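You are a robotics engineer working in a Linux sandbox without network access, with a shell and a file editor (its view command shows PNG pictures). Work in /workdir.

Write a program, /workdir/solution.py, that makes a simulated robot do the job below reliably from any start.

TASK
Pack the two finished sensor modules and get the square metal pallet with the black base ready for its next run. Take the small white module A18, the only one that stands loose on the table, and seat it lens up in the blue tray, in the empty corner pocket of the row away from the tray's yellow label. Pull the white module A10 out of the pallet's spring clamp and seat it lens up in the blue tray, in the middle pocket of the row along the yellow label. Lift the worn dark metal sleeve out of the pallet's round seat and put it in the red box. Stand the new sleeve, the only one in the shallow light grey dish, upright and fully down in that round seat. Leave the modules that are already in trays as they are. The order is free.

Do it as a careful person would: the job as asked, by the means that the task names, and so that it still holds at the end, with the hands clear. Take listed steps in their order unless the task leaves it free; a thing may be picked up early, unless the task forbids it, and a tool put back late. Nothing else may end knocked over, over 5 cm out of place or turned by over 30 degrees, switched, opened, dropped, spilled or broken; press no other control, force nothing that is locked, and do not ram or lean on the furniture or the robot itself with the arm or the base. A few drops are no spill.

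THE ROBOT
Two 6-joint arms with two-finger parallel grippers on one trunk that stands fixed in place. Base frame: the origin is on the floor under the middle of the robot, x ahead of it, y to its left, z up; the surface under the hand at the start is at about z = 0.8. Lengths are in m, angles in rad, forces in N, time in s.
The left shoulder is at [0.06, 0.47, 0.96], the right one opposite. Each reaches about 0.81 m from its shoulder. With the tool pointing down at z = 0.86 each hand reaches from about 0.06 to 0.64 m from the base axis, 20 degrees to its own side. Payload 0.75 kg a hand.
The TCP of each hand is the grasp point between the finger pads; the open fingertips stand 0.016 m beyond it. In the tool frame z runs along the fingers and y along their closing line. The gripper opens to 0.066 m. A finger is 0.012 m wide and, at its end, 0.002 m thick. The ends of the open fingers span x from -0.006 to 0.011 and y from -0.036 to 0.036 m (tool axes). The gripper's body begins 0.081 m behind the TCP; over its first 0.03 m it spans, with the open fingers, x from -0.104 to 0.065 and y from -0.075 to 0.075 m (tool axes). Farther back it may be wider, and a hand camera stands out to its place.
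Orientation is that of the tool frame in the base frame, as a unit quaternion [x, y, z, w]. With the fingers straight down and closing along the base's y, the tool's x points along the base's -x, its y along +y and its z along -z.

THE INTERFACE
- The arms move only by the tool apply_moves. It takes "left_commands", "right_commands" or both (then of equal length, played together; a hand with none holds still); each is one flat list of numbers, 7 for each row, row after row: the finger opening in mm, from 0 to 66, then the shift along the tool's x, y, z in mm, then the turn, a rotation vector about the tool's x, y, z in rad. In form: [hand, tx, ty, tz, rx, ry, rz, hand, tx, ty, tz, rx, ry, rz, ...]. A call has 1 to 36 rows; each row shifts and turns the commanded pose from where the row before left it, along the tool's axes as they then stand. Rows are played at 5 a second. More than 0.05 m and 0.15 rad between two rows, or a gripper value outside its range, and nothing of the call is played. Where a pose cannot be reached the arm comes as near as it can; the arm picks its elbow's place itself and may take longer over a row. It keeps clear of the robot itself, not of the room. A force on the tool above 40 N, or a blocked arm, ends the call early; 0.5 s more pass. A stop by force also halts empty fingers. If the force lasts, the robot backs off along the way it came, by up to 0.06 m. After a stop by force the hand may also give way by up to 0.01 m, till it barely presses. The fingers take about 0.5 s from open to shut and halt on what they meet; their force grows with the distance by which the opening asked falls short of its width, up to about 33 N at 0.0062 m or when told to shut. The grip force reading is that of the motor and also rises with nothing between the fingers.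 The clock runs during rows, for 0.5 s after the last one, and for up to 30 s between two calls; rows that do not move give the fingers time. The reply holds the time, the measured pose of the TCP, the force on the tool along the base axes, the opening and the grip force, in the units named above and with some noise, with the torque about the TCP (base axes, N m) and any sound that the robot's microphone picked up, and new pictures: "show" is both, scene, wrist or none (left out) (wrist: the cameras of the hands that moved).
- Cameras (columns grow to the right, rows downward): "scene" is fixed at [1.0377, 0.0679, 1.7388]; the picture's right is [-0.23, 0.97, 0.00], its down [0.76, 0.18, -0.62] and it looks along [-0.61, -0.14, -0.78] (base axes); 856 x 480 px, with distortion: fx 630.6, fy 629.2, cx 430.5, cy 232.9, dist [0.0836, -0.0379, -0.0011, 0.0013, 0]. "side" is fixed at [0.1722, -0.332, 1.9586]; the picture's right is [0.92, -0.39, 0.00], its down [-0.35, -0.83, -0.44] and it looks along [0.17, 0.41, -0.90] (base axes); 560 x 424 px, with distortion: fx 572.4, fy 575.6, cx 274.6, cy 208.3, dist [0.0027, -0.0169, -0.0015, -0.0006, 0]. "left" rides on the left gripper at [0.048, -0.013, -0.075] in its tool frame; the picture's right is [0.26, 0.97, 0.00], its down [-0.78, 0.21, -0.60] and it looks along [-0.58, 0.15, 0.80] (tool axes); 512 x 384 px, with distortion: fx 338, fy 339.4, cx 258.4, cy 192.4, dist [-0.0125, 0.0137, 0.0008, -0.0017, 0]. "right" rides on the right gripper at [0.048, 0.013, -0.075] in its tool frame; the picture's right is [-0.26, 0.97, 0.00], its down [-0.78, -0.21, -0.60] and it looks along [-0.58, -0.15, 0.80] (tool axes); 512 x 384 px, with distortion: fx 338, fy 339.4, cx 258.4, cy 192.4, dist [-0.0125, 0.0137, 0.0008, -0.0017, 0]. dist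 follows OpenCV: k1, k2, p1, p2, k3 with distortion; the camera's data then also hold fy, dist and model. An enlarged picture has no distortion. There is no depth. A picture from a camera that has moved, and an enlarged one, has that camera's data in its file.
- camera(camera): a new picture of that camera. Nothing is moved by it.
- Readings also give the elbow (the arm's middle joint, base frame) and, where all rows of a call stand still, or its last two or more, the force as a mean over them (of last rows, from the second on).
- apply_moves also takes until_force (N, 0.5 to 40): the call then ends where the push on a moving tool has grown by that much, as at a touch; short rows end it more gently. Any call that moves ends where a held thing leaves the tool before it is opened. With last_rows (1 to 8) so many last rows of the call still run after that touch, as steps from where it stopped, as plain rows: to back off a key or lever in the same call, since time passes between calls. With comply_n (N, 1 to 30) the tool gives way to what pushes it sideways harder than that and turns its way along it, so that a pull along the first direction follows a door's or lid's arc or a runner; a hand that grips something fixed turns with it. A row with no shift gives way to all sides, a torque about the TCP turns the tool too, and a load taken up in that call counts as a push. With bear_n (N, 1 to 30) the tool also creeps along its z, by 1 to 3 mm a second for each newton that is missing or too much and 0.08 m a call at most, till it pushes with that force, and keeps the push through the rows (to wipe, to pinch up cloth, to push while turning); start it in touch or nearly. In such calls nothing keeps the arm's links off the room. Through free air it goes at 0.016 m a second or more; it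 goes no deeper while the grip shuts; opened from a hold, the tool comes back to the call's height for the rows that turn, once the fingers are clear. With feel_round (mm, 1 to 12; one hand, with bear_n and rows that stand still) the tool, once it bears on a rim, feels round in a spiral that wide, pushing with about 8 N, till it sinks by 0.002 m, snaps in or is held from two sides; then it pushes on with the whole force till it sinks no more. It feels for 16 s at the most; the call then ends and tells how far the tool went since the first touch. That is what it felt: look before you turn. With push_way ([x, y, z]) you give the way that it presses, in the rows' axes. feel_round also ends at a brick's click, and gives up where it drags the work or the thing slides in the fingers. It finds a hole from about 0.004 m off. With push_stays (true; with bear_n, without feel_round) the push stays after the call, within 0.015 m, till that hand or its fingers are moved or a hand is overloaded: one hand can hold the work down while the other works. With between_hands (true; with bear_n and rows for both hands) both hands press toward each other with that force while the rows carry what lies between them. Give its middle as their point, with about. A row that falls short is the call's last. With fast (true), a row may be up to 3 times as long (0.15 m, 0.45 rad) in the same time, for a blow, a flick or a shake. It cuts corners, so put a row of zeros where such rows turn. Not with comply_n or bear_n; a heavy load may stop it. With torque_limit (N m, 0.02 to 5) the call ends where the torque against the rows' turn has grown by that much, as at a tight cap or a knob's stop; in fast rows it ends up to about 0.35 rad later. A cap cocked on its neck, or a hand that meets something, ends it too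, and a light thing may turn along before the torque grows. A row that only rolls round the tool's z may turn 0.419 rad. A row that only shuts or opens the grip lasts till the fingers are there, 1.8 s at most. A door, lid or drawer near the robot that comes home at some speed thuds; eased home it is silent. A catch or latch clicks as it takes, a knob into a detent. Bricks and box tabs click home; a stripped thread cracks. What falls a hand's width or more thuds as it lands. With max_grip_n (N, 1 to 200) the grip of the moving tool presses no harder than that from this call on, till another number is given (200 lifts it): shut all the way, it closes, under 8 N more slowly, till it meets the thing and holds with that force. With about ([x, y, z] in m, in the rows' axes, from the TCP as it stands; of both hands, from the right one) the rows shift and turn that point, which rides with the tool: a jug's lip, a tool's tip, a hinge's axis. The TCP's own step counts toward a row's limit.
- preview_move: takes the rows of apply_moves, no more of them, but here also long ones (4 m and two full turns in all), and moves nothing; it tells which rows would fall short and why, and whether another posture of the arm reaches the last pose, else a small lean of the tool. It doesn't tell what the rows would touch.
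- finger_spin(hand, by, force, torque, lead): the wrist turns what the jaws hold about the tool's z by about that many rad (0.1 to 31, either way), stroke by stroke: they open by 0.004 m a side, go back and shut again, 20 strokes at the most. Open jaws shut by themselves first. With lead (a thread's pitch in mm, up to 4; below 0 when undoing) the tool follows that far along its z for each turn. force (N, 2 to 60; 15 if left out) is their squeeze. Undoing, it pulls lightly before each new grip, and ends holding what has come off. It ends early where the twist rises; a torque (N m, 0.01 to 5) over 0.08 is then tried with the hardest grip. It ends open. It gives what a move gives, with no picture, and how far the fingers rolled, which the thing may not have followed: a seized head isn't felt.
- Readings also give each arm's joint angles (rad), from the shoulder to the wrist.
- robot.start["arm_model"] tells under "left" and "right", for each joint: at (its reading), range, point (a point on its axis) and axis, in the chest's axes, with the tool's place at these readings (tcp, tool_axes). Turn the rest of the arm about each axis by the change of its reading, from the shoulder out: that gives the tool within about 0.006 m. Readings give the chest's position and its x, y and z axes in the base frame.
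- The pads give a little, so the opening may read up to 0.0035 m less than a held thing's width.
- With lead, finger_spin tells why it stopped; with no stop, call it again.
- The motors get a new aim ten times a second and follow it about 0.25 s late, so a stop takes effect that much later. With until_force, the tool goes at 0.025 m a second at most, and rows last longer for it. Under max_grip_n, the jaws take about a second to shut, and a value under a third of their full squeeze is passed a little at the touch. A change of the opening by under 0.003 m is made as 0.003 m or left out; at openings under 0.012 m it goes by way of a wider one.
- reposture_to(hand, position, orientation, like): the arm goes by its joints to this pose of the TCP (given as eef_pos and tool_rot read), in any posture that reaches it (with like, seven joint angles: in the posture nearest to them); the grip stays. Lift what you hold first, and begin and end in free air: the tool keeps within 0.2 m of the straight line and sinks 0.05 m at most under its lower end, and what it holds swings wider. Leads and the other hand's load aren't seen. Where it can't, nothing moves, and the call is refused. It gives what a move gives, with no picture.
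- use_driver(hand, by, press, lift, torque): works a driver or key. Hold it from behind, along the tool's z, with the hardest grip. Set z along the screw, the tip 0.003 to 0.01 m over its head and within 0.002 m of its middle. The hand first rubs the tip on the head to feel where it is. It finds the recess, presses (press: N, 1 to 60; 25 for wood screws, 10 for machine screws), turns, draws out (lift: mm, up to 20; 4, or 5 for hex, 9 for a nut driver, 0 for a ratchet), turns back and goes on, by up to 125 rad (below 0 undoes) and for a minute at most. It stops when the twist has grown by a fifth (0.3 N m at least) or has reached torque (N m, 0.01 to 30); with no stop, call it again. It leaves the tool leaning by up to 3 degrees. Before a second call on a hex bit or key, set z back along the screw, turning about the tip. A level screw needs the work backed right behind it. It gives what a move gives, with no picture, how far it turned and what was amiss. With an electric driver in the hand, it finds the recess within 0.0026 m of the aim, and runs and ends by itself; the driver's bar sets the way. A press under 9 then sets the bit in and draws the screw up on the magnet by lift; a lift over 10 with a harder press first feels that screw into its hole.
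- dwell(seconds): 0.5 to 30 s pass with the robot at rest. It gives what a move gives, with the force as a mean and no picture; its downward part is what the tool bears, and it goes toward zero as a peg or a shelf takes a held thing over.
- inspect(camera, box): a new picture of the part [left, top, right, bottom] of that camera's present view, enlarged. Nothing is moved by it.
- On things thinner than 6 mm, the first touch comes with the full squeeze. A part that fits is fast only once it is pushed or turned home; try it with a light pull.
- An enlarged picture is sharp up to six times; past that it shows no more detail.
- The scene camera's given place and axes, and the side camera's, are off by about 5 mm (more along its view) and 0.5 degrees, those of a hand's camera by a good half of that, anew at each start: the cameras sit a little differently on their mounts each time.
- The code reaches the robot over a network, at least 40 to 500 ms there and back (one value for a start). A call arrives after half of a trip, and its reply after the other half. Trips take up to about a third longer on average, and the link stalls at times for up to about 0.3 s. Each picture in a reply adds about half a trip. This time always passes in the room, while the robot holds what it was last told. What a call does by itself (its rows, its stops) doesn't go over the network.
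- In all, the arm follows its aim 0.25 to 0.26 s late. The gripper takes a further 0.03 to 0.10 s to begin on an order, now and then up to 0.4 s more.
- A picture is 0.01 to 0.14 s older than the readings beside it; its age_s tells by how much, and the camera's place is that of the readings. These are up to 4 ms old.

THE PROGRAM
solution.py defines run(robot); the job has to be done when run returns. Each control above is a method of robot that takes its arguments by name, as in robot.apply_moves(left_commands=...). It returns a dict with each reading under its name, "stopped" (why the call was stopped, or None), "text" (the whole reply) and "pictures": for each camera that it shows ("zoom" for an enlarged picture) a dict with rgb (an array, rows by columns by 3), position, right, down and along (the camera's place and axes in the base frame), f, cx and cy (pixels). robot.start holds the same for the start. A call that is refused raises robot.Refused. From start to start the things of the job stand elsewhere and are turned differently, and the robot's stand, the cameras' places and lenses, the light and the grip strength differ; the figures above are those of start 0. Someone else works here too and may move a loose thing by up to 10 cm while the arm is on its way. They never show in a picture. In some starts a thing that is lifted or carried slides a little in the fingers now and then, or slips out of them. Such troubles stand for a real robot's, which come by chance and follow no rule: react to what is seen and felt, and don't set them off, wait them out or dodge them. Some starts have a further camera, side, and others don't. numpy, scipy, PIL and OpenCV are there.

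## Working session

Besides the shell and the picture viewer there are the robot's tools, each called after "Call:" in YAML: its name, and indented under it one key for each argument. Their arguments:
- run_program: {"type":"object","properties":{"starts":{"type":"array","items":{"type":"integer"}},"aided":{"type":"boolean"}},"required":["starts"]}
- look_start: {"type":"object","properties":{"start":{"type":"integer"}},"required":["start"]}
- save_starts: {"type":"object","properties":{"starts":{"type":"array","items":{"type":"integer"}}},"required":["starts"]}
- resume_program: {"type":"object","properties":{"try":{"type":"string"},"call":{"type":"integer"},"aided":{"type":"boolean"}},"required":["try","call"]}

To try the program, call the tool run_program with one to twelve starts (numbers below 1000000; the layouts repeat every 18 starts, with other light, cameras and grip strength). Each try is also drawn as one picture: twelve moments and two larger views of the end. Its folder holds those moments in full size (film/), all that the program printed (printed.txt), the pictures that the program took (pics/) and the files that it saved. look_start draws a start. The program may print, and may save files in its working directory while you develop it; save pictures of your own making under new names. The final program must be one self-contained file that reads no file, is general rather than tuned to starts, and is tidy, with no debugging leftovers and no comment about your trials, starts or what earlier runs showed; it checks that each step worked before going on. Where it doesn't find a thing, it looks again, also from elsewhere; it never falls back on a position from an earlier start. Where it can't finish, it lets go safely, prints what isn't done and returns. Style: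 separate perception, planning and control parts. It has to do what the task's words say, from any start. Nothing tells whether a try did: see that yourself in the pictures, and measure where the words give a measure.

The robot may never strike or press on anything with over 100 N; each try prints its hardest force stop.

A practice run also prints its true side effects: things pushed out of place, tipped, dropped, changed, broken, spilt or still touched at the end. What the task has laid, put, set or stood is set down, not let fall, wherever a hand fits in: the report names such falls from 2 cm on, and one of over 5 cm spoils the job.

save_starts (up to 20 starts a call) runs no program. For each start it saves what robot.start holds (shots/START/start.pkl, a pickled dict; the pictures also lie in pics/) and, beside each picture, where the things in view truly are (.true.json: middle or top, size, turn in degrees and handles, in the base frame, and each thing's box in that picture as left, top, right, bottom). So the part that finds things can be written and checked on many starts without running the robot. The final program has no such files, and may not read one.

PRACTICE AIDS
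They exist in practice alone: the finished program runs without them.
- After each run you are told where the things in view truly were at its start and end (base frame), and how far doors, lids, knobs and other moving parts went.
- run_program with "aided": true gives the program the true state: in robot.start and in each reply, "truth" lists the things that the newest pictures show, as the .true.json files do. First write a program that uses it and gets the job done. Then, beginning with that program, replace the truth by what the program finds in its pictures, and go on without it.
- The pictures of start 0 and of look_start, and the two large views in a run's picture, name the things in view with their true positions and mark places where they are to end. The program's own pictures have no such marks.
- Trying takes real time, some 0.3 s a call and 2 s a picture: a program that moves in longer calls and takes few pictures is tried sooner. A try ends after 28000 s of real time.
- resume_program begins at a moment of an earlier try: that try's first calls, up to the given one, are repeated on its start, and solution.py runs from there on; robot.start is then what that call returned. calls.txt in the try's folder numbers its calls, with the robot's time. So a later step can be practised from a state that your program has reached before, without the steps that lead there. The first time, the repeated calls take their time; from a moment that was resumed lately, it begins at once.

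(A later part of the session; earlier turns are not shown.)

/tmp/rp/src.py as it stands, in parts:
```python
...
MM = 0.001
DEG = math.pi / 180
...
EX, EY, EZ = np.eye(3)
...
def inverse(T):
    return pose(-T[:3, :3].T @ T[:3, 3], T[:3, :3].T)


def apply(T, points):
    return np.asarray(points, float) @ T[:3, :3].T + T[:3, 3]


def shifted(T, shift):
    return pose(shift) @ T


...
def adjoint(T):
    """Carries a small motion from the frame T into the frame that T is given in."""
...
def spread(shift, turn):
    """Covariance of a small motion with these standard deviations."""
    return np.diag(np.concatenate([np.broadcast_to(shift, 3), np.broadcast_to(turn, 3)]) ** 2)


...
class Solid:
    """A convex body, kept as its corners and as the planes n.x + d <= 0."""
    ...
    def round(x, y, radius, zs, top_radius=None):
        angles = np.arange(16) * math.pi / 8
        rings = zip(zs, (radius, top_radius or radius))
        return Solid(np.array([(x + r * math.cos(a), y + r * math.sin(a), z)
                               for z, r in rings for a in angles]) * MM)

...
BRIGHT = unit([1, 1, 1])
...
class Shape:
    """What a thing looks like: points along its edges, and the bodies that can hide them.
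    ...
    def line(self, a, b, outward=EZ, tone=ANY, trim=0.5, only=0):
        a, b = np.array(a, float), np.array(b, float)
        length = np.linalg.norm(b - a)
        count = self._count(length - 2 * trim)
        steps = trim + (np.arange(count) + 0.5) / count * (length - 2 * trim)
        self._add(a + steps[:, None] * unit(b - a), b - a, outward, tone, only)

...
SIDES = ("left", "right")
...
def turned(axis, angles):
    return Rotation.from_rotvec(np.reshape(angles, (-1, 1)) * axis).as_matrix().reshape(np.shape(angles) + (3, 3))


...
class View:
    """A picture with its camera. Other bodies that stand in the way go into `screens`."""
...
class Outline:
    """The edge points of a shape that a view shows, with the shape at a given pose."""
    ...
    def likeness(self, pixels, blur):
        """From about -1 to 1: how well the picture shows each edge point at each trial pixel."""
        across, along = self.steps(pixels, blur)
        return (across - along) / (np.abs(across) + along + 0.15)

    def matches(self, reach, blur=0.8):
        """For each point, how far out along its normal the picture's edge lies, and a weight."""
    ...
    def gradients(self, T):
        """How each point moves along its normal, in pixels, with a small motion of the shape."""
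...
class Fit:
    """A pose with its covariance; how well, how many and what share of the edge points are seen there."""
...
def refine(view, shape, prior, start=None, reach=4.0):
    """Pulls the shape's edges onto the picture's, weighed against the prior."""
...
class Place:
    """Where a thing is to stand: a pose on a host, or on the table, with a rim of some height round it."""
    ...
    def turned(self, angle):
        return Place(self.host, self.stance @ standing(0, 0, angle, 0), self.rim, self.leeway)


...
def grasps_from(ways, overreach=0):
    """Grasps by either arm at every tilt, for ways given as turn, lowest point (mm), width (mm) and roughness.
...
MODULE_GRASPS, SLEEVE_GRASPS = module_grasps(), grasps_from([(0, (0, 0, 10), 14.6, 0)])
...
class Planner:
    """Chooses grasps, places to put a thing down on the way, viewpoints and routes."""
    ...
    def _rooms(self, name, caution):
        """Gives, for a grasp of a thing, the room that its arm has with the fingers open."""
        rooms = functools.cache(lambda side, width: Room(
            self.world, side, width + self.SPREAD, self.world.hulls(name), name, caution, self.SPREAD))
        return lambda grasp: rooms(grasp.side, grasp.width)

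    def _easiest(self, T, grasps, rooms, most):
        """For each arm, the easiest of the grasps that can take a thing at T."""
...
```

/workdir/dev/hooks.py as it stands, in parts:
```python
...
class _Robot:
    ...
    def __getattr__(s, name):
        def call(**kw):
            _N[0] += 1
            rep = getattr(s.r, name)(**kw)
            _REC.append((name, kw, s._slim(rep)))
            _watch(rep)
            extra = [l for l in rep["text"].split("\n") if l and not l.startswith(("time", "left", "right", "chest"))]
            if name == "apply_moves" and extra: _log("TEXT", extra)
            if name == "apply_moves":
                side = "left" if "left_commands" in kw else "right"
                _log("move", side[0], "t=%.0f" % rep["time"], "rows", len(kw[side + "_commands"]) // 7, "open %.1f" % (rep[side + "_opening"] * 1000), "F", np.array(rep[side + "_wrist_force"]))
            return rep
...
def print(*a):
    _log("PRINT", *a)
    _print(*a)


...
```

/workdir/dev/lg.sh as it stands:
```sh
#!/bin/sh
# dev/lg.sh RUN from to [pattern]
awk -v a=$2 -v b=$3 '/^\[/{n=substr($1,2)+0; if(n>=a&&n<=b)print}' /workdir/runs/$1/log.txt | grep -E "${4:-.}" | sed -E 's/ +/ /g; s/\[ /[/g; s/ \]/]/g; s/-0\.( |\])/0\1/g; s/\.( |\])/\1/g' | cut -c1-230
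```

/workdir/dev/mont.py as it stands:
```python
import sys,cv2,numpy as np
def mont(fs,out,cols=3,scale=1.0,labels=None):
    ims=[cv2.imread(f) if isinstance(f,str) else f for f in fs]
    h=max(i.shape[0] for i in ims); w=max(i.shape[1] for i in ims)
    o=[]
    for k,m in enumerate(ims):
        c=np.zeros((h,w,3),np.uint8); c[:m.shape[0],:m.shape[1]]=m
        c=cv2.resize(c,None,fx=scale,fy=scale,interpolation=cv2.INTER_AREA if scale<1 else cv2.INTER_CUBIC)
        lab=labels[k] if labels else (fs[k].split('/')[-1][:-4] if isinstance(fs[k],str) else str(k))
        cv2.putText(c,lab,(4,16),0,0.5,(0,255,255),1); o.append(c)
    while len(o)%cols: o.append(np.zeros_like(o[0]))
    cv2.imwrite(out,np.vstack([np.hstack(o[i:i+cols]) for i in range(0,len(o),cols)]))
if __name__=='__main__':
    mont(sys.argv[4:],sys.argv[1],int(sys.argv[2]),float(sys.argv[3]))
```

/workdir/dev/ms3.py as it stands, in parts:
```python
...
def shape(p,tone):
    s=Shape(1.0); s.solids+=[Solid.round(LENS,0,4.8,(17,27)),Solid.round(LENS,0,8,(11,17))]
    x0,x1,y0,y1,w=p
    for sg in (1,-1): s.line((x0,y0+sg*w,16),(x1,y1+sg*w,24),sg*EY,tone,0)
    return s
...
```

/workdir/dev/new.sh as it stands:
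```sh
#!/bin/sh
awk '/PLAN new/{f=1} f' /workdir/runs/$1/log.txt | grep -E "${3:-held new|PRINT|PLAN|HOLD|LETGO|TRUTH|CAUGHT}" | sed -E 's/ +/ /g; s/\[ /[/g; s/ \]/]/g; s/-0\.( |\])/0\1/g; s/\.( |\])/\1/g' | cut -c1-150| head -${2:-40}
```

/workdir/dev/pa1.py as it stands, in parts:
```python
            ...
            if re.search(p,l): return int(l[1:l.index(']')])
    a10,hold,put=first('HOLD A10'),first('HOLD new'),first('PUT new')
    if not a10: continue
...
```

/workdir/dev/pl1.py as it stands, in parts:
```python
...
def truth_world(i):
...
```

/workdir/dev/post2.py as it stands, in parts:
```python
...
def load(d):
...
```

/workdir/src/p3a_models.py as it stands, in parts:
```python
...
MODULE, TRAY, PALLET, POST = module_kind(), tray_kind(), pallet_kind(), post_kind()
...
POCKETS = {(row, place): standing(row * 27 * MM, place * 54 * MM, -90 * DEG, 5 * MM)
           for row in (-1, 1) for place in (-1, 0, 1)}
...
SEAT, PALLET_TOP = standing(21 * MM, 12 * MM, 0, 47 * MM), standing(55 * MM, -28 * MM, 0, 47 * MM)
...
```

View /workdir/v/a.png

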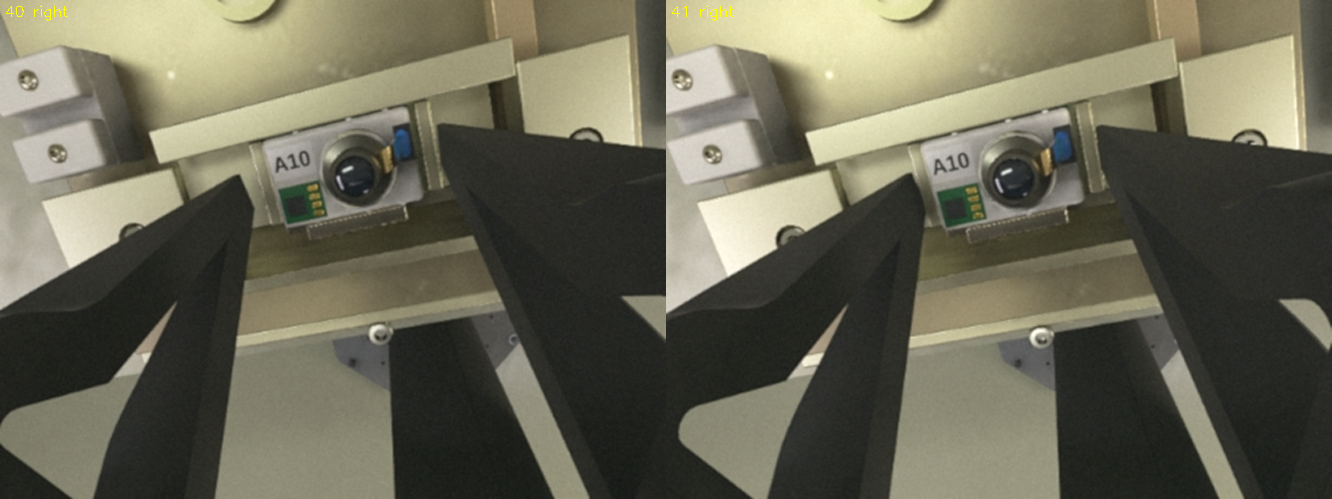

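```bash
cd /workdir && cat > dev/pa6.py <<'E'
import sys,glob,pickle,cv2,re,numpy as np,math
sys.path.insert(0,'/workdir/dev')
G={}; exec(''.join(open(f).read() for f in sorted(glob.glob('/workdir/src/p*.py'))),G); globals().update(G)
np.set_printoptions(precision=2,suppress=True)
base=Shape(2.5); base.solids=PALLET.shape.solids; base.rows=PALLET.shape.rows[PALLET.shape.rows[:,13]>0.05]
E={}
for k,(y,z,xs,sg) in enumerate(((-25.6,61.5,(-39,-21),-1),(-22.4,61.5,(-39,-21),1),(14.5,61.5,(-39,-21),-1),(17.7,61.5,(-39,-21),1),(-16.1,67,(-44,-41),-1),(8.1,67,(-44,-41),1))):
    s=Shape(1.0); s.solids=PALLET.shape.solids; s.line((xs[0],y,z),(xs[1],y,z),sg*EY,BRIGHT); E[k]=(s,y,z,[])
for d in sorted(glob.glob('/workdir/runs/02[789]_start*')):
    obs=pickle.load(open(d+'/obs.pkl','rb')); rec=pickle.load(open(d+'/rec.pkl','rb')); last=-9
    for n,name,cam,P,rel,sc,scr in obs:
        if name!='pallet' or cam not in SIDES or sc<0.45 or n<last+5: continue
        c=rec[n][2]['pictures'].get(cam)
        if c is None: continue
        T=P@rel; eye=apply(inverse(T),P[:3,3])*1000
        if np.linalg.norm(eye-(-30,-4,60))>170: continue
        v=View(dict(c,rgb=cv2.imdecode(c['rgb'],1))); v.pose=P; v.screens=[Solid(np.zeros((1,3)),p) for p in scr]
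        if Outline(v,base,T,most=60).share<0.4: continue
        last=n
        A=adjoint(inverse(T)@v.pose); T=refine(v,base,Fit(T,A@spread(1.5*MM,0.7*DEG)@A.T),reach=2).pose
        for k,(s,y,z,out) in E.items():
            o=Outline(v,s,T)
            if len(o)<2: continue
            m,w=o.matches(1.5); J=o.gradients(T)
            if w.mean()<0.3: continue
            dy=((m/J[:,1])*w).sum()/w.sum()*1000
            out.append((dy,(eye[1]-y)/(eye[2]-z),w.mean(),o.likeness(o.pixels[:,None]+(m[:,None]*o.normals)[:,None],1.0).mean()))
for k,(s,y,z,out) in E.items():
    a=np.array(out); A=np.c_[np.ones(len(a)),-a[:,1]]; w=np.ones(len(a))
    for _ in range(5):
        x=np.linalg.lstsq(A*w[:,None],a[:,0]*w,rcond=None)[0]; r=a[:,0]-A@x; w=1/np.sqrt(1+(r/0.3)**2)
    print(k,len(a),'y %.2f z %.2f'%(y+x[0],z+x[1]),'mad %.2f'%np.median(np.abs(r)),'slope sd %.2f'%a[:,1].std(),'like %.2f'%a[:,3].mean(),[ (round(lo,1),round(float(np.median(a[(a[:,1]>lo)&(a[:,1]<=lo+0.25),0])),2)) for lo in np.arange(-0.75,0.75,0.25) if ((a[:,1]>lo)&(a[:,1]<=lo+0.25)).sum()>2])
E
time python3 dev/pa6.py 2>&1 | sed 's/np.float64//g'
```

```text
0 53 y -25.66 z 60.86 mad 0.33 slope sd 0.34 like 0.49 [((-0.2), -0.19), ((0.0), -0.06)]
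1 54 y -22.38 z 61.21 mad 0.06 slope sd 0.37 like 0.74 [((-0.5), 0.05), ((0.0), 0.02)]
2 57 y 14.86 z 61.58 mad 0.20 slope sd 0.40 like 0.60 [((-0.5), -0.09), ((-0.2), 0.51), ((0.0), 0.05)]
3 55 y 17.82 z 61.19 mad 0.30 slope sd 0.39 like 0.41 [((-0.5), -0.19), ((-0.2), 0.02), ((0.0), 0.28)]
4 57 y -16.13 z 66.85 mad 0.10 slope sd 0.40 like 0.62 [((-0.2), -0.05), ((0.0), 0.01), ((0.2), 0.12)]
5 62 y 8.17 z 66.70 mad 0.10 slope sd 0.37 like 0.66 [((-0.5), 0.08), ((-0.2), -0.04), ((0.0), 0.11), ((0.2), 0.22)]
real	0m33.644s
user	0m22.096s
sys	0m1.127s
```

```bash
cd /workdir && dev/lg.sh 029_start161 105 190 "held new|PRINT|PLAN|HOLD|LETGO|TRUTH|search" | cut -c1-140 | head -70; echo; dev/new.sh 029_start176 40 | cut -c1-140
```

```text
[106] PLAN new none
[106] PRINT new cannot be taken where it seems to be
[108] PLAN new none
[108] PRINT new cannot be taken where it seems to be
[114] PLAN new none
[114] PRINT new cannot be taken where it seems to be
[116] PLAN new none
[116] PRINT new cannot be taken where it seems to be
[119] search scene r7 [('0.79', 626, 53), ('0.29', 623, 41), ('0.26', 627, 58)]
[120] search scene r7 [('0.15', 742, 52), ('0.14', 739, 85), ('0.04', 716, 78)]
[121] search scene r7 [('0.10', 676, 25), ('0.00', 685, 12), ('-0.00', 670, 0)]
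[122] search scene r7 [('-0.02', 620, 24), ('-0.05', 651, -4), ('-0.06', 634, -5)]
[123] search scene r7 [('0.03', 536, 30), ('0.00', 527, 5), ('0.00', 527, 14)]
[124] search scene r7 [('0.13', 606, 108), ('0.05', 593, 114), ('0.03', 590, 94)]
[127] search side r7 [('0.60', 625, 54), ('0.21', 677, 34), ('0.18', 607, 122)]
[128] search side r7 [('0.03', 744, 84), ('-0.00', 712, 80), ('-0.01', 744, 71)]
[129] search side r7 [('0.01', 754, 46), ('0.00', 717, 19), ('0.00', 755, 37)]
[130] search side r7 [('0.13', 607, 121), ('0.05', 624, 125), ('0.03', 614, 138)]
[131] search side r7 [('0.05', 769, 20), ('0.01', 754, 41), ('0.01', 781, 33)]
[132] search side r7 [('0.04', 524, 93), ('0.01', 524, 68), ('0.00', 511, 76)]
[133] search side r7 [('0.09', 524, -37), ('0.06', 524, -21), ('0.04', 524, -6)]
[134] search side r7 [('0.15', 613, 30), ('0.13', 634, 31), ('0.05', 615, 18)]
[137] search left r7 [('0.67', 633, 46), ('0.25', 610, 67), ('0.21', 604, 54)]
[137] PLAN new left w 15 tilt -30 r 0.0 to pallet [465.1 38.8 845.6] yaw 45
[147] HOLD new n 87 mid [4.1 0.1 18.5] axis [-28.9 0.1 -49.5]
[148] held new still 0.72 slid 0.72 [0.1 -0.2 0 -0.4 -0.2 0] true [159 18 5] tilt 0 bel [159.2 19.2 4.7]
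[148] PLAN new left w 14 tilt -30 r 0.0 to pallet [465.4 37.9 845.6] yaw 45
[149] held new still 0.75 slid 0.75 [-0.1 -0.1 -0.2 -0.2 0.7 0] true [3 -3 50] tilt 0 bel [0.4 -0.9 47.9]
[150] held new still 0.70 slid 0.70 [-0.3 0 -0.1 -0.2 0.9 0] true [0 -1 28] tilt 1 bel [-0.4 -0.6 27]
[151] held new still 0.56 slid 0.56 [-0.2 -0.1 -0.1 -0.2 0.8 0] true [-1 0 18] tilt 1 bel [-0.7 0.6 17.4]
[152] held new still 0.64 slid 0.64 [-0.2 0 0 -0.2 0.7 0] true [0 -2 20] tilt 1 bel [0.2 -0.7 19.5]
[153] held new still 0.57 slid 0.58 [-0.3 0 0 -0.1 0.8 0] true [0 0 19] tilt 1 bel [-0.1 0.9 17.4]
[154] held new still 0.57 slid 0.57 [-0.2 -0.1 -0.2 -0.2 0.8 0] true [-1 -1 18] tilt 1 bel [-0.4 -0.5 17.9]
[155] held new still 0.57 slid 0.59 [-0.5 0.3 0 0.2 0.9 0] true [1 -3 15] tilt 1 bel [1.6 -2 14.6]
[156] held new still 0.55 slid 0.57 [-0.5 0.3 0 0.3 1 0] true [2 -3 15] tilt 2 bel [1.8 -2.4 14.6]
[157] held new still 0.68 slid 0.68 [-0.1 -0.1 -0.3 -0.3 0.7 0] true [0 -1 29] tilt 1 bel [0.2 -0.6 28.3]
[158] held new still 0.53 slid 0.54 [-0.5 0.3 -0.1 0.4 1.1 0] true [-1 0 18] tilt 1 bel [0 0.7 16.7]
[159] held new still 0.60 slid 0.61 [-0.3 0 -0.2 -0.1 0.8 0] true [0 -1 20] tilt 1 bel [0.2 -0.7 18.9]
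[160] held new still 0.62 slid 0.63 [-0.2 0 -0.1 -0.4 0.5 0] true [0 -1 20] tilt 1 bel [0.5 -0.7 19.2]
[161] held new still 0.60 slid 0.61 [-0.2 0 -0.2 0 0.8 0] true [-1 0 19] tilt 1 bel [-0.3 0.1 18.2]
[162] held new still 0.55 slid 0.58 [-0.5 0.3 0 0.2 1.1 0] true [1 -2 16] tilt 1 bel [1.7 -1.9 14.7]
[163] held new still 0.53 slid 0.55 [-0.4 0.2 -0.1 0.1 1 0] true [2 -3 15] tilt 2 bel [2.2 -2.1 14.6]
[164] held new still 0.70 slid 0.70 [-0.2 0 -0.2 -0.2 0.8 0] true [0 -1 27] tilt 1 bel [-0.1 -0.5 26.6]
[165] held new still 0.55 slid 0.56 [-0.2 0 -0.2 -0.1 0.8 0] true [-1 0 18] tilt 1 bel [0 0.3 17.6]
[166] held new still 0.57 slid 0.58 [-0.3 0.1 -0.1 0 0.8 0] true [0 0 19] tilt 1 bel [0.1 0.5 18]
[167] held new still 0.55 slid 0.58 [-0.7 0.4 0 0.3 1.2 0] true [1 -2 16] tilt 1 bel [1.6 -1.6 14.3]
[168] held new still 0.53 slid 0.56 [-0.4 0.2 0 0.2 1 0] true [2 -3 15] tilt 2 bel [2.1 -2.6 14.6]
[168] PRINT new does not go down into its place
[173] PLAN new left w 14 tilt -30 r 0.0 to pallet [465.4 38.5 845.5] yaw -45
[175] held new still 0.15 slid 0.71 [-0.1 0 -1.7 -0.3 -0.5 0] SLID true [-1 2 47] tilt 1 bel [-0.1 2 47.7]
[176] held new still 0.67 slid 0.67 [-0.1 0.1 -0.1 0.1 0.1 0] true [2 0 28] tilt 1 bel [2 0.1 27.2]
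[177] held new still 0.63 slid 0.63 [-0.2 0.2 0.4 -0.3 -0.6 0] true [0 1 19] tilt 0 bel [-0.1 1.2 17.6]
[178] held new still 0.63 slid 0.63 [-0.2 0.2 0.4 -0.3 -0.5 0] true [1 0 19] tilt 1 bel [0.9 -0.2 18.3]
[179] held new still 0.61 slid 0.61 [-0.3 0.2 0.4 -0.2 -0.4 0] true [0 0 18] tilt 1 bel [0.1 0.4 17.7]
[180] held new still 0.48 slid 0.48 [0 0.3 0 0.6 -0.3 0] true [1 -1 12] tilt 1 bel [1 -0.8 11.3]
[181] LETGO new settled 0.49 askew 0.49 [0.1 0.2 0.2 0.3 -0.2 0] [0.3 0.3 0.3 0.4 -0.7 -0.1] true [1 -1 11] tilt 0

[84] PLAN new left w 15 tilt 25 r 0.0 to pallet [455.1 90.2 847.1] yaw -105
[94] HOLD new n 77 mid [0.9 -0.2 16.9] axis [24.4 0 -51.8]
[95] held new still 0.50 slid 0.51 [0 0 0.4 -0.3 0.2 0] true [175 43 5] tilt 0 bel [174.8 43.2 5]
[95] PLAN new left w 14 tilt 25 r 0.0 to pallet [455.3 90 847.1] yaw 15
[96] held new still 0.50 slid 0.55 [-0.1 0 0.5 -0.4 0.3 0] SLID true [1 1 52] tilt 0 bel [1.2 -0.3 53]
[97] held new still 0.60 slid 0.60 [0.1 0 0 0 -0.2 0] true [-1 -1 28] tilt 0 bel [0.2 -0.5 28.8]
[98] held new still 0.55 slid 0.55 [0 0 0 0 -0.1 0] true [0 -1 16] tilt 1 bel [0.3 -0.5 17]
[99] held new still 0.56 slid 0.56 [0 0.1 -0.1 0.3 0 0] true [1 -3 16] tilt 1 bel [1.9 -2.3 16.3]
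[100] held new still 0.55 slid 0.56 [-0.1 0.2 -0.2 0.4 0.1 0] true [2 -3 15] tilt 1 bel [2.2 -2.5 16.7]
[101] held new still 0.60 slid 0.60 [0.1 0 0 -0.1 -0.2 0] true [-1 0 27] tilt 1 bel [-0.7 0.9 28.1]
[102] held new still 0.59 slid 0.58 [0 0 -0.2 0 -0.1 0] true [-1 0 16] tilt 0 bel [-0.2 0.2 17.5]
[103] held new still 0.60 slid 0.60 [0 0 0 -0.1 -0.1 0] true [0 -1 17] tilt 0 bel [0.3 -0.3 17.8]
[104] held new still 0.61 slid 0.61 [0 0 0.1 0 -0.1 0] true [1 -1 15] tilt 1 bel [1.3 -0.6 16.5]
[105] held new still 0.60 slid 0.60 [0 0 0 0 -0.1 0] true [1 -1 15] tilt 1 bel [1.5 -0.3 16.6]
[106] held new still 0.61 slid 0.61 [0 0 0.1 0 -0.1 0] true [1 -1 25] tilt 1 bel [1.2 -0.3 26.8]
[107] held new still 0.59 slid 0.59 [0 0 -0.1 -0.1 -0.1 0] true [-1 0 17] tilt 1 bel [-0.2 0.2 18.6]
[108] held new still 0.58 slid 0.58 [0 0 0.1 0 0 0] true [1 -2 15] tilt 1 bel [1.1 -1.6 16.5]
[109] held new still 0.56 slid 0.56 [0 0.1 0 0.1 0 0] true [1 -3 15] tilt 1 bel [1.9 -2 16.6]
[109] PRINT new does not go down into its place
[110] PLAN new left w 14 tilt 25 r 0.0 to pallet [455.5 90.1 847] yaw -105
[112] held new still 0.54 slid 0.53 [-0.1 -0.1 -0.1 -0.2 0.1 0] true [0 -1 49] tilt 1 bel [1.2 -0.5 49.9]
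[113] held new still 0.54 slid 0.53 [0 0 0 -0.1 -0.1 0] true [0 1 27] tilt 2 bel [0.6 0.2 27.4]
[114] held new still 0.56 slid 0.56 [0 0 0.1 -0.1 0 0] true [-1 1 19] tilt 2 bel [-0.5 0.6 19.4]
[115] held new still 0.56 slid 0.56 [0 0 0.2 -0.1 0 0] true [-1 1 19] tilt 1 bel [0 0.6 18.8]
[116] held new still 0.54 slid 0.53 [-0.1 0 0 -0.1 0 0] true [-1 0 17] tilt 1 bel [0 0.2 17.5]
[117] held new still 0.52 slid 0.52 [0 0 0.1 0 0.1 0] true [0 0 12] tilt 1 bel [0.5 -0.4 11.9]
[118] LETGO new settled 0.52 askew 0.50 [0.3 0.1 -0.4 0.5 0.2 0] [0 -0.2 0.3 -0.5 1 0] true [0 -1 11] tilt 0
```

```bash
cd /workdir && cat > dev/dr1.py <<'E'
import sys,glob,pickle,re,numpy as np
np.set_printoptions(precision=1,suppress=True,linewidth=200)
num=lambda s:np.array([float(x) for x in re.findall(r'-?\d+\.?\d*',s)])
R=[]
for run in sys.argv[1:]:
  for d in sorted(glob.glob(f'/workdir/runs/{run}_start*')):
    L=open(d+'/log.txt').read().split('\n'); rec=pickle.load(open(d+'/rec.pkl','rb'))
    steer={int(l[1:l.index(']')]) for l in L if 'STEER' in l}
    held={}; bend={}
    for l in L:
        m=re.match(r'\[(\d+)\] +held (\w+) .*true \[(.*?)\]',l)
        if m: held[int(m[1])]=(m[2],num(m[3]))
        m=re.match(r'\[(\d+)\] +bend (\S+) dq \[(.*?)\] miss \[(.*?)\]',l)
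        if m: bend[int(m[1])]=(float(m[2]),num(m[3]),num(m[4]))
    for n in sorted(steer):
        if n not in held or n+1 not in held: continue
        name,t=held[n]
        if name=='worn': continue
        h=t[2]-(11 if name=='new' else 14)
        if not(3<h<10.5 and np.linalg.norm(t[:2])<5): continue
        side='left' if 'left_commands' in rec[n+1][1] else 'right'
        a,b=(np.array(rec[k][2][side+'_eef_pos']) for k in (n,n+1))
        out=a[:2]-(0.06,0.47 if side=='left' else -0.47); reach=np.linalg.norm(out); out/=reach
        dd=(b-a)*1000; t2=held[n+1][1]; dt=t2-t
        R.append((d[-12:],name,reach,bend[n+1][0],dd[:2]@out,dd[0]*-out[1]+dd[1]*out[0],dd[2],dt[:2]@out,t[:2]@out,h,t2[2]-(11 if name=='new' else 14),bend[n+1][1],bend[n+1][2]))
pickle.dump(R,open('/tmp/dr1.pkl','wb'))
for name in ('new','mod'):
  for ok in (1,0):
    for lo,hi in ((0.2,0.45),(0.45,0.52),(0.52,0.57),(0.57,0.8)):
        a=np.array([r[2:11] for r in R if (r[1]=='new')==(name=='new') and (r[10]<3)==ok and lo<=r[2]<hi])
        if len(a): print(name,'in ' if ok else 'rim',lo,len(a),'radial %.1f±%.1f tang %.1f±%.1f dz %.1f true radial %.1f±%.1f start %.1f h %.1f -> %.1f'%(a[:,2].mean(),a[:,2].std(),a[:,3].mean(),a[:,3].std(),a[:,4].mean(),a[:,5].mean(),a[:,5].std(),a[:,6].mean(),a[:,7].mean(),a[:,8].mean()))
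for r in R:
    if r[1]=='new' and r[2]>0.55 and r[0][:3]>='028': print(r[0],np.array(r[2:11]),r[11].astype(int),r[12].round().astype(int))
E
python3 dev/dr1.py 026 027 028 029
```

```text
new in  0.2 13 radial 0.1±0.5 tang -0.1±0.3 dz -7.0 true radial 0.2±0.6 start -0.2 h 7.7 -> 0.9
new in  0.45 12 radial -0.1±0.6 tang -0.1±0.4 dz -6.9 true radial -0.2±0.6 start -0.2 h 8.0 -> 1.2
new in  0.52 10 radial 0.5±0.5 tang -0.0±0.2 dz -6.1 true radial 0.6±0.6 start -0.7 h 6.9 -> 1.0
new in  0.57 7 radial 0.2±0.9 tang 0.0±0.5 dz -7.1 true radial 0.4±0.7 start -0.1 h 7.6 -> 1.0
new rim 0.2 6 radial 1.1±0.5 tang 0.2±0.3 dz -2.5 true radial 0.9±0.7 start 0.0 h 7.0 -> 4.2
new rim 0.52 15 radial 1.3±0.8 tang 0.2±0.3 dz -2.6 true radial 1.4±0.7 start -0.6 h 6.9 -> 4.6
new rim 0.57 21 radial 1.2±0.7 tang 0.1±0.4 dz -3.7 true radial 1.5±0.9 start 0.4 h 8.1 -> 4.6
mod in  0.2 15 radial 0.4±0.7 tang 0.0±0.2 dz -5.8 true radial 0.2±0.6 start -0.2 h 5.9 -> 0.2
mod in  0.45 49 radial -0.0±0.7 tang -0.2±0.5 dz -6.3 true radial 0.1±0.8 start -0.3 h 6.4 -> 0.3
mod in  0.52 7 radial 0.3±0.6 tang 0.2±0.7 dz -5.6 true radial 0.2±0.6 start 0.1 h 5.3 -> 0.1
mod in  0.57 25 radial 0.2±0.6 tang -0.0±0.4 dz -6.0 true radial 0.3±0.7 start -0.2 h 6.1 -> 0.3
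mod rim 0.45 8 radial 1.6±0.7 tang -0.1±0.3 dz -3.1 true radial 1.7±0.6 start 0.2 h 6.4 -> 3.2
mod rim 0.57 3 radial 1.9±0.8 tang -0.4±0.2 dz -0.9 true radial 2.0±1.1 start -0.2 h 5.3 -> 4.7
028_start125 [ 0.6  0.9  0.6  0.1 -5.4  1.4  1.4 10.   5. ] [-1 12  3  0 -9  6] [ 0  1  6 -2 -6  1]
028_start143 [ 0.6  1.   0.7  0.  -3.8  1.4  0.7  8.   5. ] [ -1  10   7  -6 -14  10] [-1  5  2  1 -3  6]
028_start143 [ 0.6  1.  -0.1  1.1 -7.5 -0.   0.   8.   1. ] [  2  10   7 -11 -11  19] [-1  0 -2  1  2  4]
028_start161 [ 0.6  0.9  1.9  0.4 -3.7  2.1  0.7  9.   6. ] [-1 16 -2  0 -9  4] [ 0  5  4 -1 -2 -2]
028_start161 [ 0.6  0.9  0.8  0.3 -4.3  1.4  2.1  9.   5. ] [ -1   9   7  -4 -12  10] [-2  4 -1  5  2 -2]
028_start161 [ 0.6  0.9  0.1  0.1 -5.7  0.   2.8 10.   5. ] [  0   8  11  -6 -15  13] [-1  3  1  0  0  1]
029_start125 [ 0.6  1.   0.2 -0.6 -1.6  0.7  0.   6.   4. ] [ -1   7   9  -6 -13  10] [-1  6  2  3 -5 -2]
029_start125 [ 0.6  1.   0.8  0.4 -6.3  1.4 -0.7 10.   4. ] [ 0 16  0 -3 -8 10] [-1  5 -4  6  4 -6]
029_start125 [ 0.6  1.   0.7  0.  -9.5  0.7 -0.7 10.   1. ] [  1  11  10 -10 -16  19] [ 1 -3  1  1  2 -2]
029_start161 [ 0.6  1.   2.2  0.4 -3.1  2.8  0.   7.   4. ] [  1   8   9   7 -16 -10] [ 1  3  4 -5  4  0]
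029_start161 [ 0.6  1.   2.5  0.1 -3.5  2.8 -0.7  8.   5. ] [  0   9  11  10 -20 -13] [0 2 8 0 0 1]
029_start161 [ 0.6  1.   2.3 -0.3 -3.8  2.1  0.   8.   5. ] [  0   8  10   5 -19 -12] [ 1  1  7 -5 -1  0]
029_start161 [ 0.6  1.   1.6 -0.  -6.5  1.4  0.   7.   1. ] [  1  10   8 -11 -16  11] [ 1  0  1 -1  5  2]
029_start179 [ 0.6  1.  -0.1  0.1 -6.7  0.   0.   7.   1. ] [  1  10   7  -9 -10  14] [ 1  1  1 -5 -1  2]
029_start197 [ 0.6  1.   0.1  0.1 -4.7  0.   0.   9.   4. ] [ 0 11  4 -4 -9  8] [-1  5 -1  1 -2 -2]
```

```bash
cd /workdir && python3 - <<'E'
import pickle,numpy as np,glob,re
np.set_printoptions(precision=1,suppress=True,linewidth=200)
G={}; exec(''.join(open(f).read() for f in sorted(glob.glob('/workdir/src/p*.py'))),G); globals().update(G)
for d in sorted(glob.glob('runs/02[89]_start*')):
    L=open(d+'/log.txt').read().split('\n'); rec=pickle.load(open(d+'/rec.pkl','rb')); obs=pickle.load(open(d+'/obs.pkl','rb'))
    plan=None
    for l in L:
        if 'PLAN A10' in l: plan=l
        if 'HOLD A10' in l or 'did not close on A10' in l:
            n=int(l[1:l.index(']')]); side=plan.split()[3]
            m=int(plan[1:plan.index(']')]); mount=pickle.load(open(d+'/plan%03d.pkl'%m,'rb'))[1][side][2]
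            a,b=(np.array(rec[k][2][side+'_eef_pos']) for k in (n-1,n))
            out=[]
            for name in('pallet','A10'):
                o=[o for o in obs if o[0]==n-1 and o[1]==name]
                if not o: continue
                T=inverse(o[-1][4])@inverse(mount)
                c=apply(T,np.array([(x,y,15.5) for x in(-2.4,7.5) for y in(-23.5,23.5)])*MM)
                out.append('%s %.1f'%(name,c[:,2].min()*1000))
            print(d[-12:],' '.join(plan.split()[3:8]),'FAIL' if 'did' in l else 'ok  ',(b-a)*1000,out,'open %.1f'%(rec[n][2][side+'_opening']*1000))
            if 'HOLD' in l: break
E
```

```text
028_start122 right w 34 tilt 40 ok   [0.2 0.2 0.2] ['pallet 62.9', 'A10 4.5'] open 32.9
028_start125 right w 34 tilt 25 ok   [-0.2  0.5  0.2] ['pallet 62.4', 'A10 4.3'] open 32.8
028_start126 left w 34 tilt -5 ok   [ 0.  -0.2 -0.2] ['pallet 64.5', 'A10 5.9'] open 33.0
028_start127 left w 34 tilt -20 ok   [ 0.  -0.5  0.2] ['pallet 63.0', 'A10 4.4'] open 32.9
028_start133 left w 34 tilt 0 ok   [-0.5  0.2 -0.6] ['pallet 63.4', 'A10 4.9'] open 33.0
028_start134 left w 34 tilt -20 ok   [ 0.  -0.3  0.1] ['pallet 63.0', 'A10 4.3'] open 32.7
028_start140 right w 34 tilt 40 ok   [0.1 0.4 0.3] ['pallet 63.4', 'A10 5.3'] open 32.7
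028_start141 right w 34 tilt 0 ok   [0.1 0.  0. ] ['pallet 63.8', 'A10 4.9'] open 32.9
028_start142 left w 34 tilt 20 ok   [ 0.3  0.1 -0.3] ['pallet 63.2', 'A10 5.6'] open 33.1
028_start143 right w 34 tilt -25 ok   [0.1 0.2 0.5] ['pallet 64.7', 'A10 5.8'] open 33.0
028_start158 right w 34 tilt 40 ok   [ 0.1 -0.1 -0.2] ['pallet 63.5', 'A10 5.3'] open 32.9
028_start161 right w 34 tilt 25 ok   [-0.1 -0.1 -0.2] ['pallet 64.6', 'A10 6.5'] open 32.7
029_start125 right w 34 tilt 25 ok   [ 0.   0.  -0.2] ['pallet 63.1', 'A10 5.6'] open 32.8
029_start161 right w 34 tilt 20 FAIL [-0.4  0.1 -0.5] ['pallet 62.1', 'A10 4.2'] open 43.8
029_start161 right w 34 tilt -25 ok   [0.1 0.2 0.2] ['pallet 63.8', 'A10 4.9'] open 32.7
029_start162 left w 34 tilt -5 ok   [ 0.   0.1 -0.1] ['pallet 63.7', 'A10 4.8'] open 32.8
029_start163 left w 34 tilt 20 ok   [ 0.  -0.1  0. ] ['pallet 64.1', 'A10 6.3'] open 32.9
029_start164 left w 34 tilt 20 ok   [0. 0. 0.] ['pallet 63.2', 'A10 5.0'] open 33.0
029_start165 left w 34 tilt -15 ok   [ 0.2 -0.5 -0.1] ['pallet 65.0', 'A10 6.4'] open 32.8
029_start166 left w 34 tilt -20 ok   [ 0.  -0.2  0.2] ['pallet 62.9', 'A10 4.3'] open 32.8
029_start167 left w 34 tilt 0 ok   [ 0.  -0.3 -0.2] ['pallet 63.8', 'A10 5.0'] open 32.8
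029_start168 left w 34 tilt 0 ok   [-0.3  0.  -0.1] ['pallet 64.0', 'A10 5.1'] open 32.9
029_start176 right w 34 tilt 40 ok   [ 0.1  0.3 -1.1] ['pallet 63.3', 'A10 5.3'] open 32.8
029_start179 right w 34 tilt 20 FAIL [ 0.1 -0.4 -1.5] ['pallet 62.0', 'A10 3.9'] open 43.8
029_start179 right w 34 tilt -25 ok   [ 0.1  0.2 -0.6] ['pallet 64.7', 'A10 5.8'] open 33.0
029_start197 right w 34 tilt 25 FAIL [-0.6 -0.3 -1.4] ['pallet 62.6', 'A10 5.0'] open 43.8
029_start197 right w 34 tilt -25 ok   [-0.1  0.  -0.1] ['pallet 62.8', 'A10 4.1'] open 32.9
```

```bash
cd /workdir && cat dev/pl5.py | head -40; dev/lg.sh 029_start161 90 106 "PRINT|PLAN|TRUTH|search|obs" | cut -c1-140 | head -30; ls runs/029_start161/*.pkl
```

```text
from pl1 import *
GO={'worn':Place("box", pose(.003*EZ), leeway=12 * MM),'A10':Place("tray", POCKETS[-1, 0], 4 * MM, 1.5 * MM),'A18':Place("tray", POCKETS[1,-1], 4 * MM, 1.5 * MM),'new':Place("pallet", SEAT, 4.2 * MM, 1.3 * MM)}
def plan(w,P,name):
    goal=GO[name]; o=name+':'; tot=0
    for k in range(3):
        try: g,pl=P.carriage(name,goal)
        except Trouble as e: return o+' FAIL',99
        r=Room(w,g.side,g.width+.013,w.hulls(name),name,1,.013)
        c=[min(20,float(P._awkwardness(g.side,X@g.pose))+P._tightness(r,X,g)) for X in (w[name],pl.pose(w))]
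        o+=' %s%.0f%s%+.0f(%.0f,%.0f)'%(g.side[0],g.width*1000,'~%.0f'%g.roughness*int(g.roughness>.1),math.degrees(math.asin(g.pose[2,0])),*c); tot+=sum(c)+g.roughness+6*(k>0)
        w.belief.values[name]=pl.pose(w)
        if goal.holds(w,name): break
    return o,tot
if __name__=='__main__':
  for i in range(int(sys.argv[1]),18,2):
    w,v=truth_world(i); P=Planner(w); t0=time.time(); a=plan(w,P,'worn')[0]; keep=dict(w.belief.values); res=[]
    for order in (('A10','A18'),):
        w.belief.values.update(keep); r=[plan(w,P,n) for n in order]; res.append((' '.join(x[0] for x in r),sum(x[1] for x in r)))
    print('%2d'%i,a,plan(w,P,'new')[0],'|',res[0][0],'=%.0f'%res[0][1],'%.0fs'%(time.time()-t0),flush=True)
[90] obs le dish sc 0.74 n 118 sh 0.60 sd 16.0 chi 0 inn [0.4 0.4 -6.2 0.7 0 -0.3] 
[90] obs le new sc 0.65 n 104 sh 1.00 sd 0.9 chi 5 inn [-0.8 1.5 -0.2 -0.1 -0.1 0] 
[91] TRUTH new moved [640 85 815] [624 59 815] tilt 0 yaw -90.0
[91] obs le dish sc 0.75 n 127 sh 0.48 sd 2.0 chi 0 inn [-0.1 -0.3 0.3 0.2 0.1 -0.1] 
[91] obs le new sc -0.04 n 104 sh 1.00 sd 0.6 chi 0 inn [0 0 0 0 0 0] UNSEEN
[91] obs le new sc 0.15 n 135 sh 1.00 sd 7.2 chi 20 inn [0 0 0 0 0 0] UNSEEN
[91] PRINT new is not where it was
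[95] obs sc pallet sc 0.39 n 700 sh 1.00 sd 1.1 chi 2 inn [-0.4 -0.5 -0.6 0.1 -0.1 0.2] 
[95] obs sc tray sc 0.27 n 261 sh 1.00 sd 1.2 chi 4 inn [0 0 0 0 0 0] UNSEEN
[95] obs sc box sc 0.78 n 134 sh 1.00 sd 1.2 chi 1 inn [-0.6 0.4 -0.2 0 0 0] 
[95] obs sc dish sc 0.38 n 132 sh 1.00 sd 1.0 chi 2 inn [-0.5 -0.1 0 -0.2 -0.3 0.1] 
[95] obs sc post sc 0.48 n 372 sh 1.00 sd 1.0 chi 7 inn [-0.3 0.7 0.7 -0.1 0.2 0] 
[96] obs sc new sc 0.78 n 122 sh 1.00 sd 3.1 chi 0 inn [-0.4 -1.1 0.8 -0.3 0.2 0] 
[96] PLAN new none
[96] PRINT new cannot be taken where it seems to be
[97] obs sc pallet sc 0.39 n 700 sh 1.00 sd 1.1 chi 0 inn [-0.1 0.1 -0.2 0 0 0] 
[97] obs sc tray sc 0.27 n 261 sh 1.00 sd 1.3 chi 4 inn [0 0 0 0 0 0] UNSEEN
[97] obs sc box sc 0.78 n 134 sh 1.00 sd 1.2 chi 0 inn [-0.1 0.1 0 0 -0.1 0] 
[97] obs sc dish sc 0.41 n 132 sh 1.00 sd 1.0 chi 1 inn [-0.2 0 0.1 -0.2 -0.2 0.1] 
[97] obs sc post sc 0.48 n 372 sh 1.00 sd 1.0 chi 3 inn [-0.2 0 0.6 0 0.1 -0.1] 
[98] obs sc new sc 0.78 n 122 sh 1.00 sd 2.2 chi 0 inn [-0.1 0.2 0.2 0 0 0] 
[98] PLAN new none
[98] PRINT new cannot be taken where it seems to be
[100] obs sc tray sc 0.52 n 682 sh 0.92 sd 1.4 chi 0 inn [0.2 0.1 0.2 -0.2 -0.1 0] 
[101] obs sc box sc 0.62 n 268 sh 1.00 sd 1.2 chi 8 inn [0.7 0.7 1 -0.6 -0.2 0.5] 
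[102] obs sc dish sc 0.70 n 264 sh 1.00 sd 1.1 chi 12 inn [1 -0.3 -0.3 0.9 0.5 0] 
[103] obs sc pallet sc 0.39 n 700 sh 1.00 sd 1.1 chi 0 inn [0 0.2 -0.2 0 0 0] 
[103] obs sc tray sc 0.27 n 261 sh 1.00 sd 0.9 chi 4 inn [0 0 0 0 0 0] UNSEEN
[103] obs sc box sc 0.77 n 134 sh 1.00 sd 1.1 chi 1 inn [-0.3 0.1 -0.1 0.1 0 -0.1] 
[103] obs sc dish sc 0.35 n 132 sh 1.00 sd 1.0 chi 2 inn [-0.4 0.2 0 -0.1 -0.1 0] 
runs/029_start161/obs.pkl
runs/029_start161/plan019.pkl
runs/029_start161/plan034.pkl
runs/029_start161/plan040.pkl
runs/029_start161/plan053.pkl
runs/029_start161/plan062.pkl
runs/029_start161/plan070.pkl
runs/029_start161/plan079.pkl
runs/029_start161/plan086.pkl
runs/029_start161/plan096.pkl
runs/029_start161/plan098.pkl
runs/029_start161/plan104.pkl
runs/029_start161/plan106.pkl
runs/029_start161/plan108.pkl
runs/029_start161/plan114.pkl
runs/029_start161/plan116.pkl
runs/029_start161/plan137.pkl
runs/029_start161/plan148.pkl
runs/029_start161/plan173.pkl
runs/029_start161/rec.pkl
```

```bash
cd /workdir && cat dev/pl1.py | head -40; cat dev/cov4.py | head -40; grep -h "TRUTH new moved" runs/0[12]*/log.txt | sed -E 's/ +/ /g' | cut -d' ' -f5-13 | head -30
```

```text
from lib import *
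from t2 import knob
import time
def truth_world(i):
    st=pickle.load(open(f'/workdir/shots/{i}/start.pkl','rb')); w=World(st); th=things(i); k=knob(i)
    if np.isnan(k[0]): k=np.array([.64,th['pallet'][1,3]+.24,0])
    th['post']=standing(*(k+[-.04,-.52,0])[:2])
    for n,kind in dict(pallet=PALLET,tray=TRAY,box=BOX,dish=DISH,post=POST,A18=MODULE,A10=MODULE,A17=MODULE,worn=WORN_SLEEVE,new=NEW_SLEEVE).items():
        w.enter(n,kind,th[n],resting(th[n],.01,5*DEG))
    v=w.view('scene',st['pictures']['scene'])
    for n in ('pallet','tray','box','dish','post'): w.observe(v,n)
    w.aim(v); w.clutter.add(v,w.hulls())
    if 'side' in st['pictures']:
        v2=w.view('side',st['pictures']['side'])
        for n in ('pallet','tray','box','dish','post'): w.observe(v2,n)
        w.aim(v2); w.clutter.add(v2,w.hulls())
    for n in th: w.belief.values[n]=th[n]
    for s in SIDES: w.hands[s].joints=joints_for(s,pose((.26,.38*(1 if s=='left' else -1),1.12),POINTING_DOWN))
    return w,v
def cmap(w,P,v):
    f,_=overhead(v,(.15,.9),(-.7,.7),TABLE,.002); im=f.rgb[:375,:700,::-1].copy(); c=w.clutter
    up=lambda a:cv2.resize(np.float32(a),(700,375),interpolation=0)
    im[...,1]=np.clip(im[...,1]+up(c.bare)*40,0,255); im[...,2]=np.clip(im[...,2]+up(c.heights)*1800,0,255)
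    for s in P._free_spots('new'): cv2.circle(im,tuple(((s.pose(w)[:2,3]-(.15,-.7))/.002).astype(int)[::-1].tolist()),3,(255,0,0),-1)
    return im
if __name__=='__main__':
  for i in range(int(sys.argv[1]),18,int(sys.argv[2])):
    w,v=truth_world(i); P=Planner(w); cv2.imwrite(f'/tmp/cl{i}.png',cmap(w,P,v)); out=[]; t0=time.time()
    for name,goal in (('worn',Place('box',BOX_FLOOR)),('A10',Place('tray',POCKETS[-1,0])),('A18',Place('tray',POCKETS[1,-1])),('new',Place('pallet',SEAT))):
        o=name+':'
        for k in range(3):
            try: g,pl=P.carriage(name,goal)
            except Trouble as e: o+=' FAIL'; break
            T=w[name]@g.pose; U=pl.pose(w)@g.pose; r=Room(w,g.side,g.width+.013,name)
            o+=' %s%.0f t%+.0f s%.0f/%.0f'%(g.side[0],g.width*1000,math.degrees(math.asin(g.pose[2,0])),r.slack(w.joints_for(g.side,T))[1]*1000,r.slack(w.joints_for(g.side,U))[1]*1000)
            w.belief.values[name]=pl.pose(w)
            if pl.host==goal.host and np.allclose(pl.stance[:3,3],goal.stance[:3,3]): break
            o+=' @(%.2f,%.2f)'%tuple(pl.pose(w)[:2,3])+(pl.host or '')
        out.append(o)
    print(i,' | '.join(out),'spots',len(P._free_spots('new')),'%.0fs'%(time.time()-t0),flush=True)
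from pl1 import *
R=pickle.load(open(f'/tmp/c3_{sys.argv[1]}.pkl','rb'))
if sys.argv[1]=='1': R+=[(7,standing(.651,.010,-100*DEG),{'now.3':99})]
else: R+=[(8,standing(.596,-.082,-140*DEG),{'now.3':99})]
last=None
for i,T,o in R:
    if o.get('now.3',0)<99: continue
    if i!=last: w,v=truth_world(i); P=Planner(w); w.belief.values['A10']=w['tray']@POCKETS[-1,0]; last=i
    w.belief.values['A18']=T; t0=time.time(); r=P.haul('A18'); s=''
    if r:
        E=r[1]@inverse(r[0].pose); w.belief.values['A18']=E; pl=P.carriage('A18',Place('tray',POCKETS[1,-1],.004,.0015))
        s='%s r%.0f t%.0f -> %s %.0f %s'%(r[0].side[0],r[0].roughness,math.degrees(math.asin(r[0].pose[2,0])),((E-T)[:2,3]*1000).round().astype(int),wrap(yaw_of(E)-yaw_of(T))/DEG,'ok' if pl else 'NO')
    print(i,(T[:2,3]*1000).round().astype(int),s,'%.0fs'%(time.time()-t0),end=' | ',flush=True)
[485 185 815] [490 214 815] tilt 0 yaw
[680 185 815] [669 157 815] tilt 0 yaw
[521 185 815] [520 215 815] tilt 0 yaw
[586 179 815] [588 177 815] tilt 0 yaw
[628 135 815] [628 104 815] tilt 0 yaw
[485 185 815] [502 210 815] tilt 0 yaw
[594 -15 815] [611 10 815] tilt 0 yaw
[640 85 815] [657 110 815] tilt 0 yaw
[452 92 862] [462 77 857] tilt 104 yaw
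[466 41 862] [466 42 858] tilt 0 yaw
[640 85 815] [661 63 815] tilt 0 yaw
[466 42 862] [466 47 858] tilt 70 yaw
[640 85 815] [624 59 815] tilt 0 yaw
[506 235 815] [515 264 815] tilt 0 yaw
[640 85 815] [649 55 815] tilt 0 yaw
```

```bash
cd /workdir/dev && cat lib.py | head -12; cat > cov5.py <<'E'
from pl1 import *
import lib
goal=Place("pallet", SEAT, 4.2 * MM, 1.3 * MM)
sets={'10':SLEEVE_GRASPS,'13':grasps_from([(0,(0,0,13),14.6,0)]),'15':grasps_from([(0,(0,0,15),14.6,0)])}
for i in range(int(sys.argv[1]),18,2):
    w,v=truth_world(i); P=Planner(w); w.belief.values['A10']=w['tray']@POCKETS[-1,0]; w.belief.values['worn']=w['box']; T0=w['new']
    if T0[0,3]<0.55: continue
    out={k:'' for k in sets}
    for a in range(0,360,30):
        T=shifted(T0,0.031*np.array([math.cos(a*DEG),math.sin(a*DEG),0]))
        if abs(T[0,3]-T0[0,3])>0.028: T[0,3]=T0[0,3]+math.copysign(0.028,T[0,3]-T0[0,3])
        w.belief.values['new']=T
        for k,gs in sets.items():
            res='X'
            for tag,caution in (('.',1.0),('o',0.3)):
                rooms=P._rooms('new',caution)
                full=[g.turned(t*DEG) for g in gs for t in range(0,360,15)]
                if P._easiest(T,full,rooms,1): res=tag; break
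            out[k]+=res
    print(i,(T0[:2,3]*1000).round(),out,flush=True)
E
(python3 cov5.py 0 > /tmp/c50.txt & python3 cov5.py 1 > /tmp/c51.txt; wait); cat /tmp/c5?.txt
```

```text
import glob,pickle,sys,json,os
sys.path.insert(0,'/workdir/dev')
exec(''.join(open(f).read() for f in sorted(glob.glob('/workdir/src/p*.py'))))
np.set_printoptions(precision=3,suppress=True,linewidth=170)
from mont import mont
def pics(run):
    L=pickle.load(open(f'/workdir/runs/{run}/log.pkl','rb')); o={}
    for e in L:
        if e['kind']=='pic':
            for k,c in e['rep']['pictures'].items():
                o[f"{e['side']}_{e['tag']}{'_z' if k=='zoom' else ''}"]=dict(c,state=e.get('state'),side=e['side'])
    return o
0 [606. 185.] {'10': '............', '13': '............', '15': '............'}
10 [599. 185.] {'10': '............', '13': '............', '15': '............'}
14 [628. 135.] {'10': '............', '13': '............', '15': '............'}
16 [634. 235.] {'10': '............', '13': '............', '15': '............'}
5 [583. 185.] {'10': '............', '13': '............', '15': '............'}
7 [680. 185.] {'10': '............', '13': '............', '15': '............'}
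11 [594. -15.] {'10': '............', '13': '............', '15': '............'}
15 [602. -15.] {'10': '............', '13': '............', '15': '............'}
17 [640.  85.] {'10': '............', '13': '............', '15': '............'}
```

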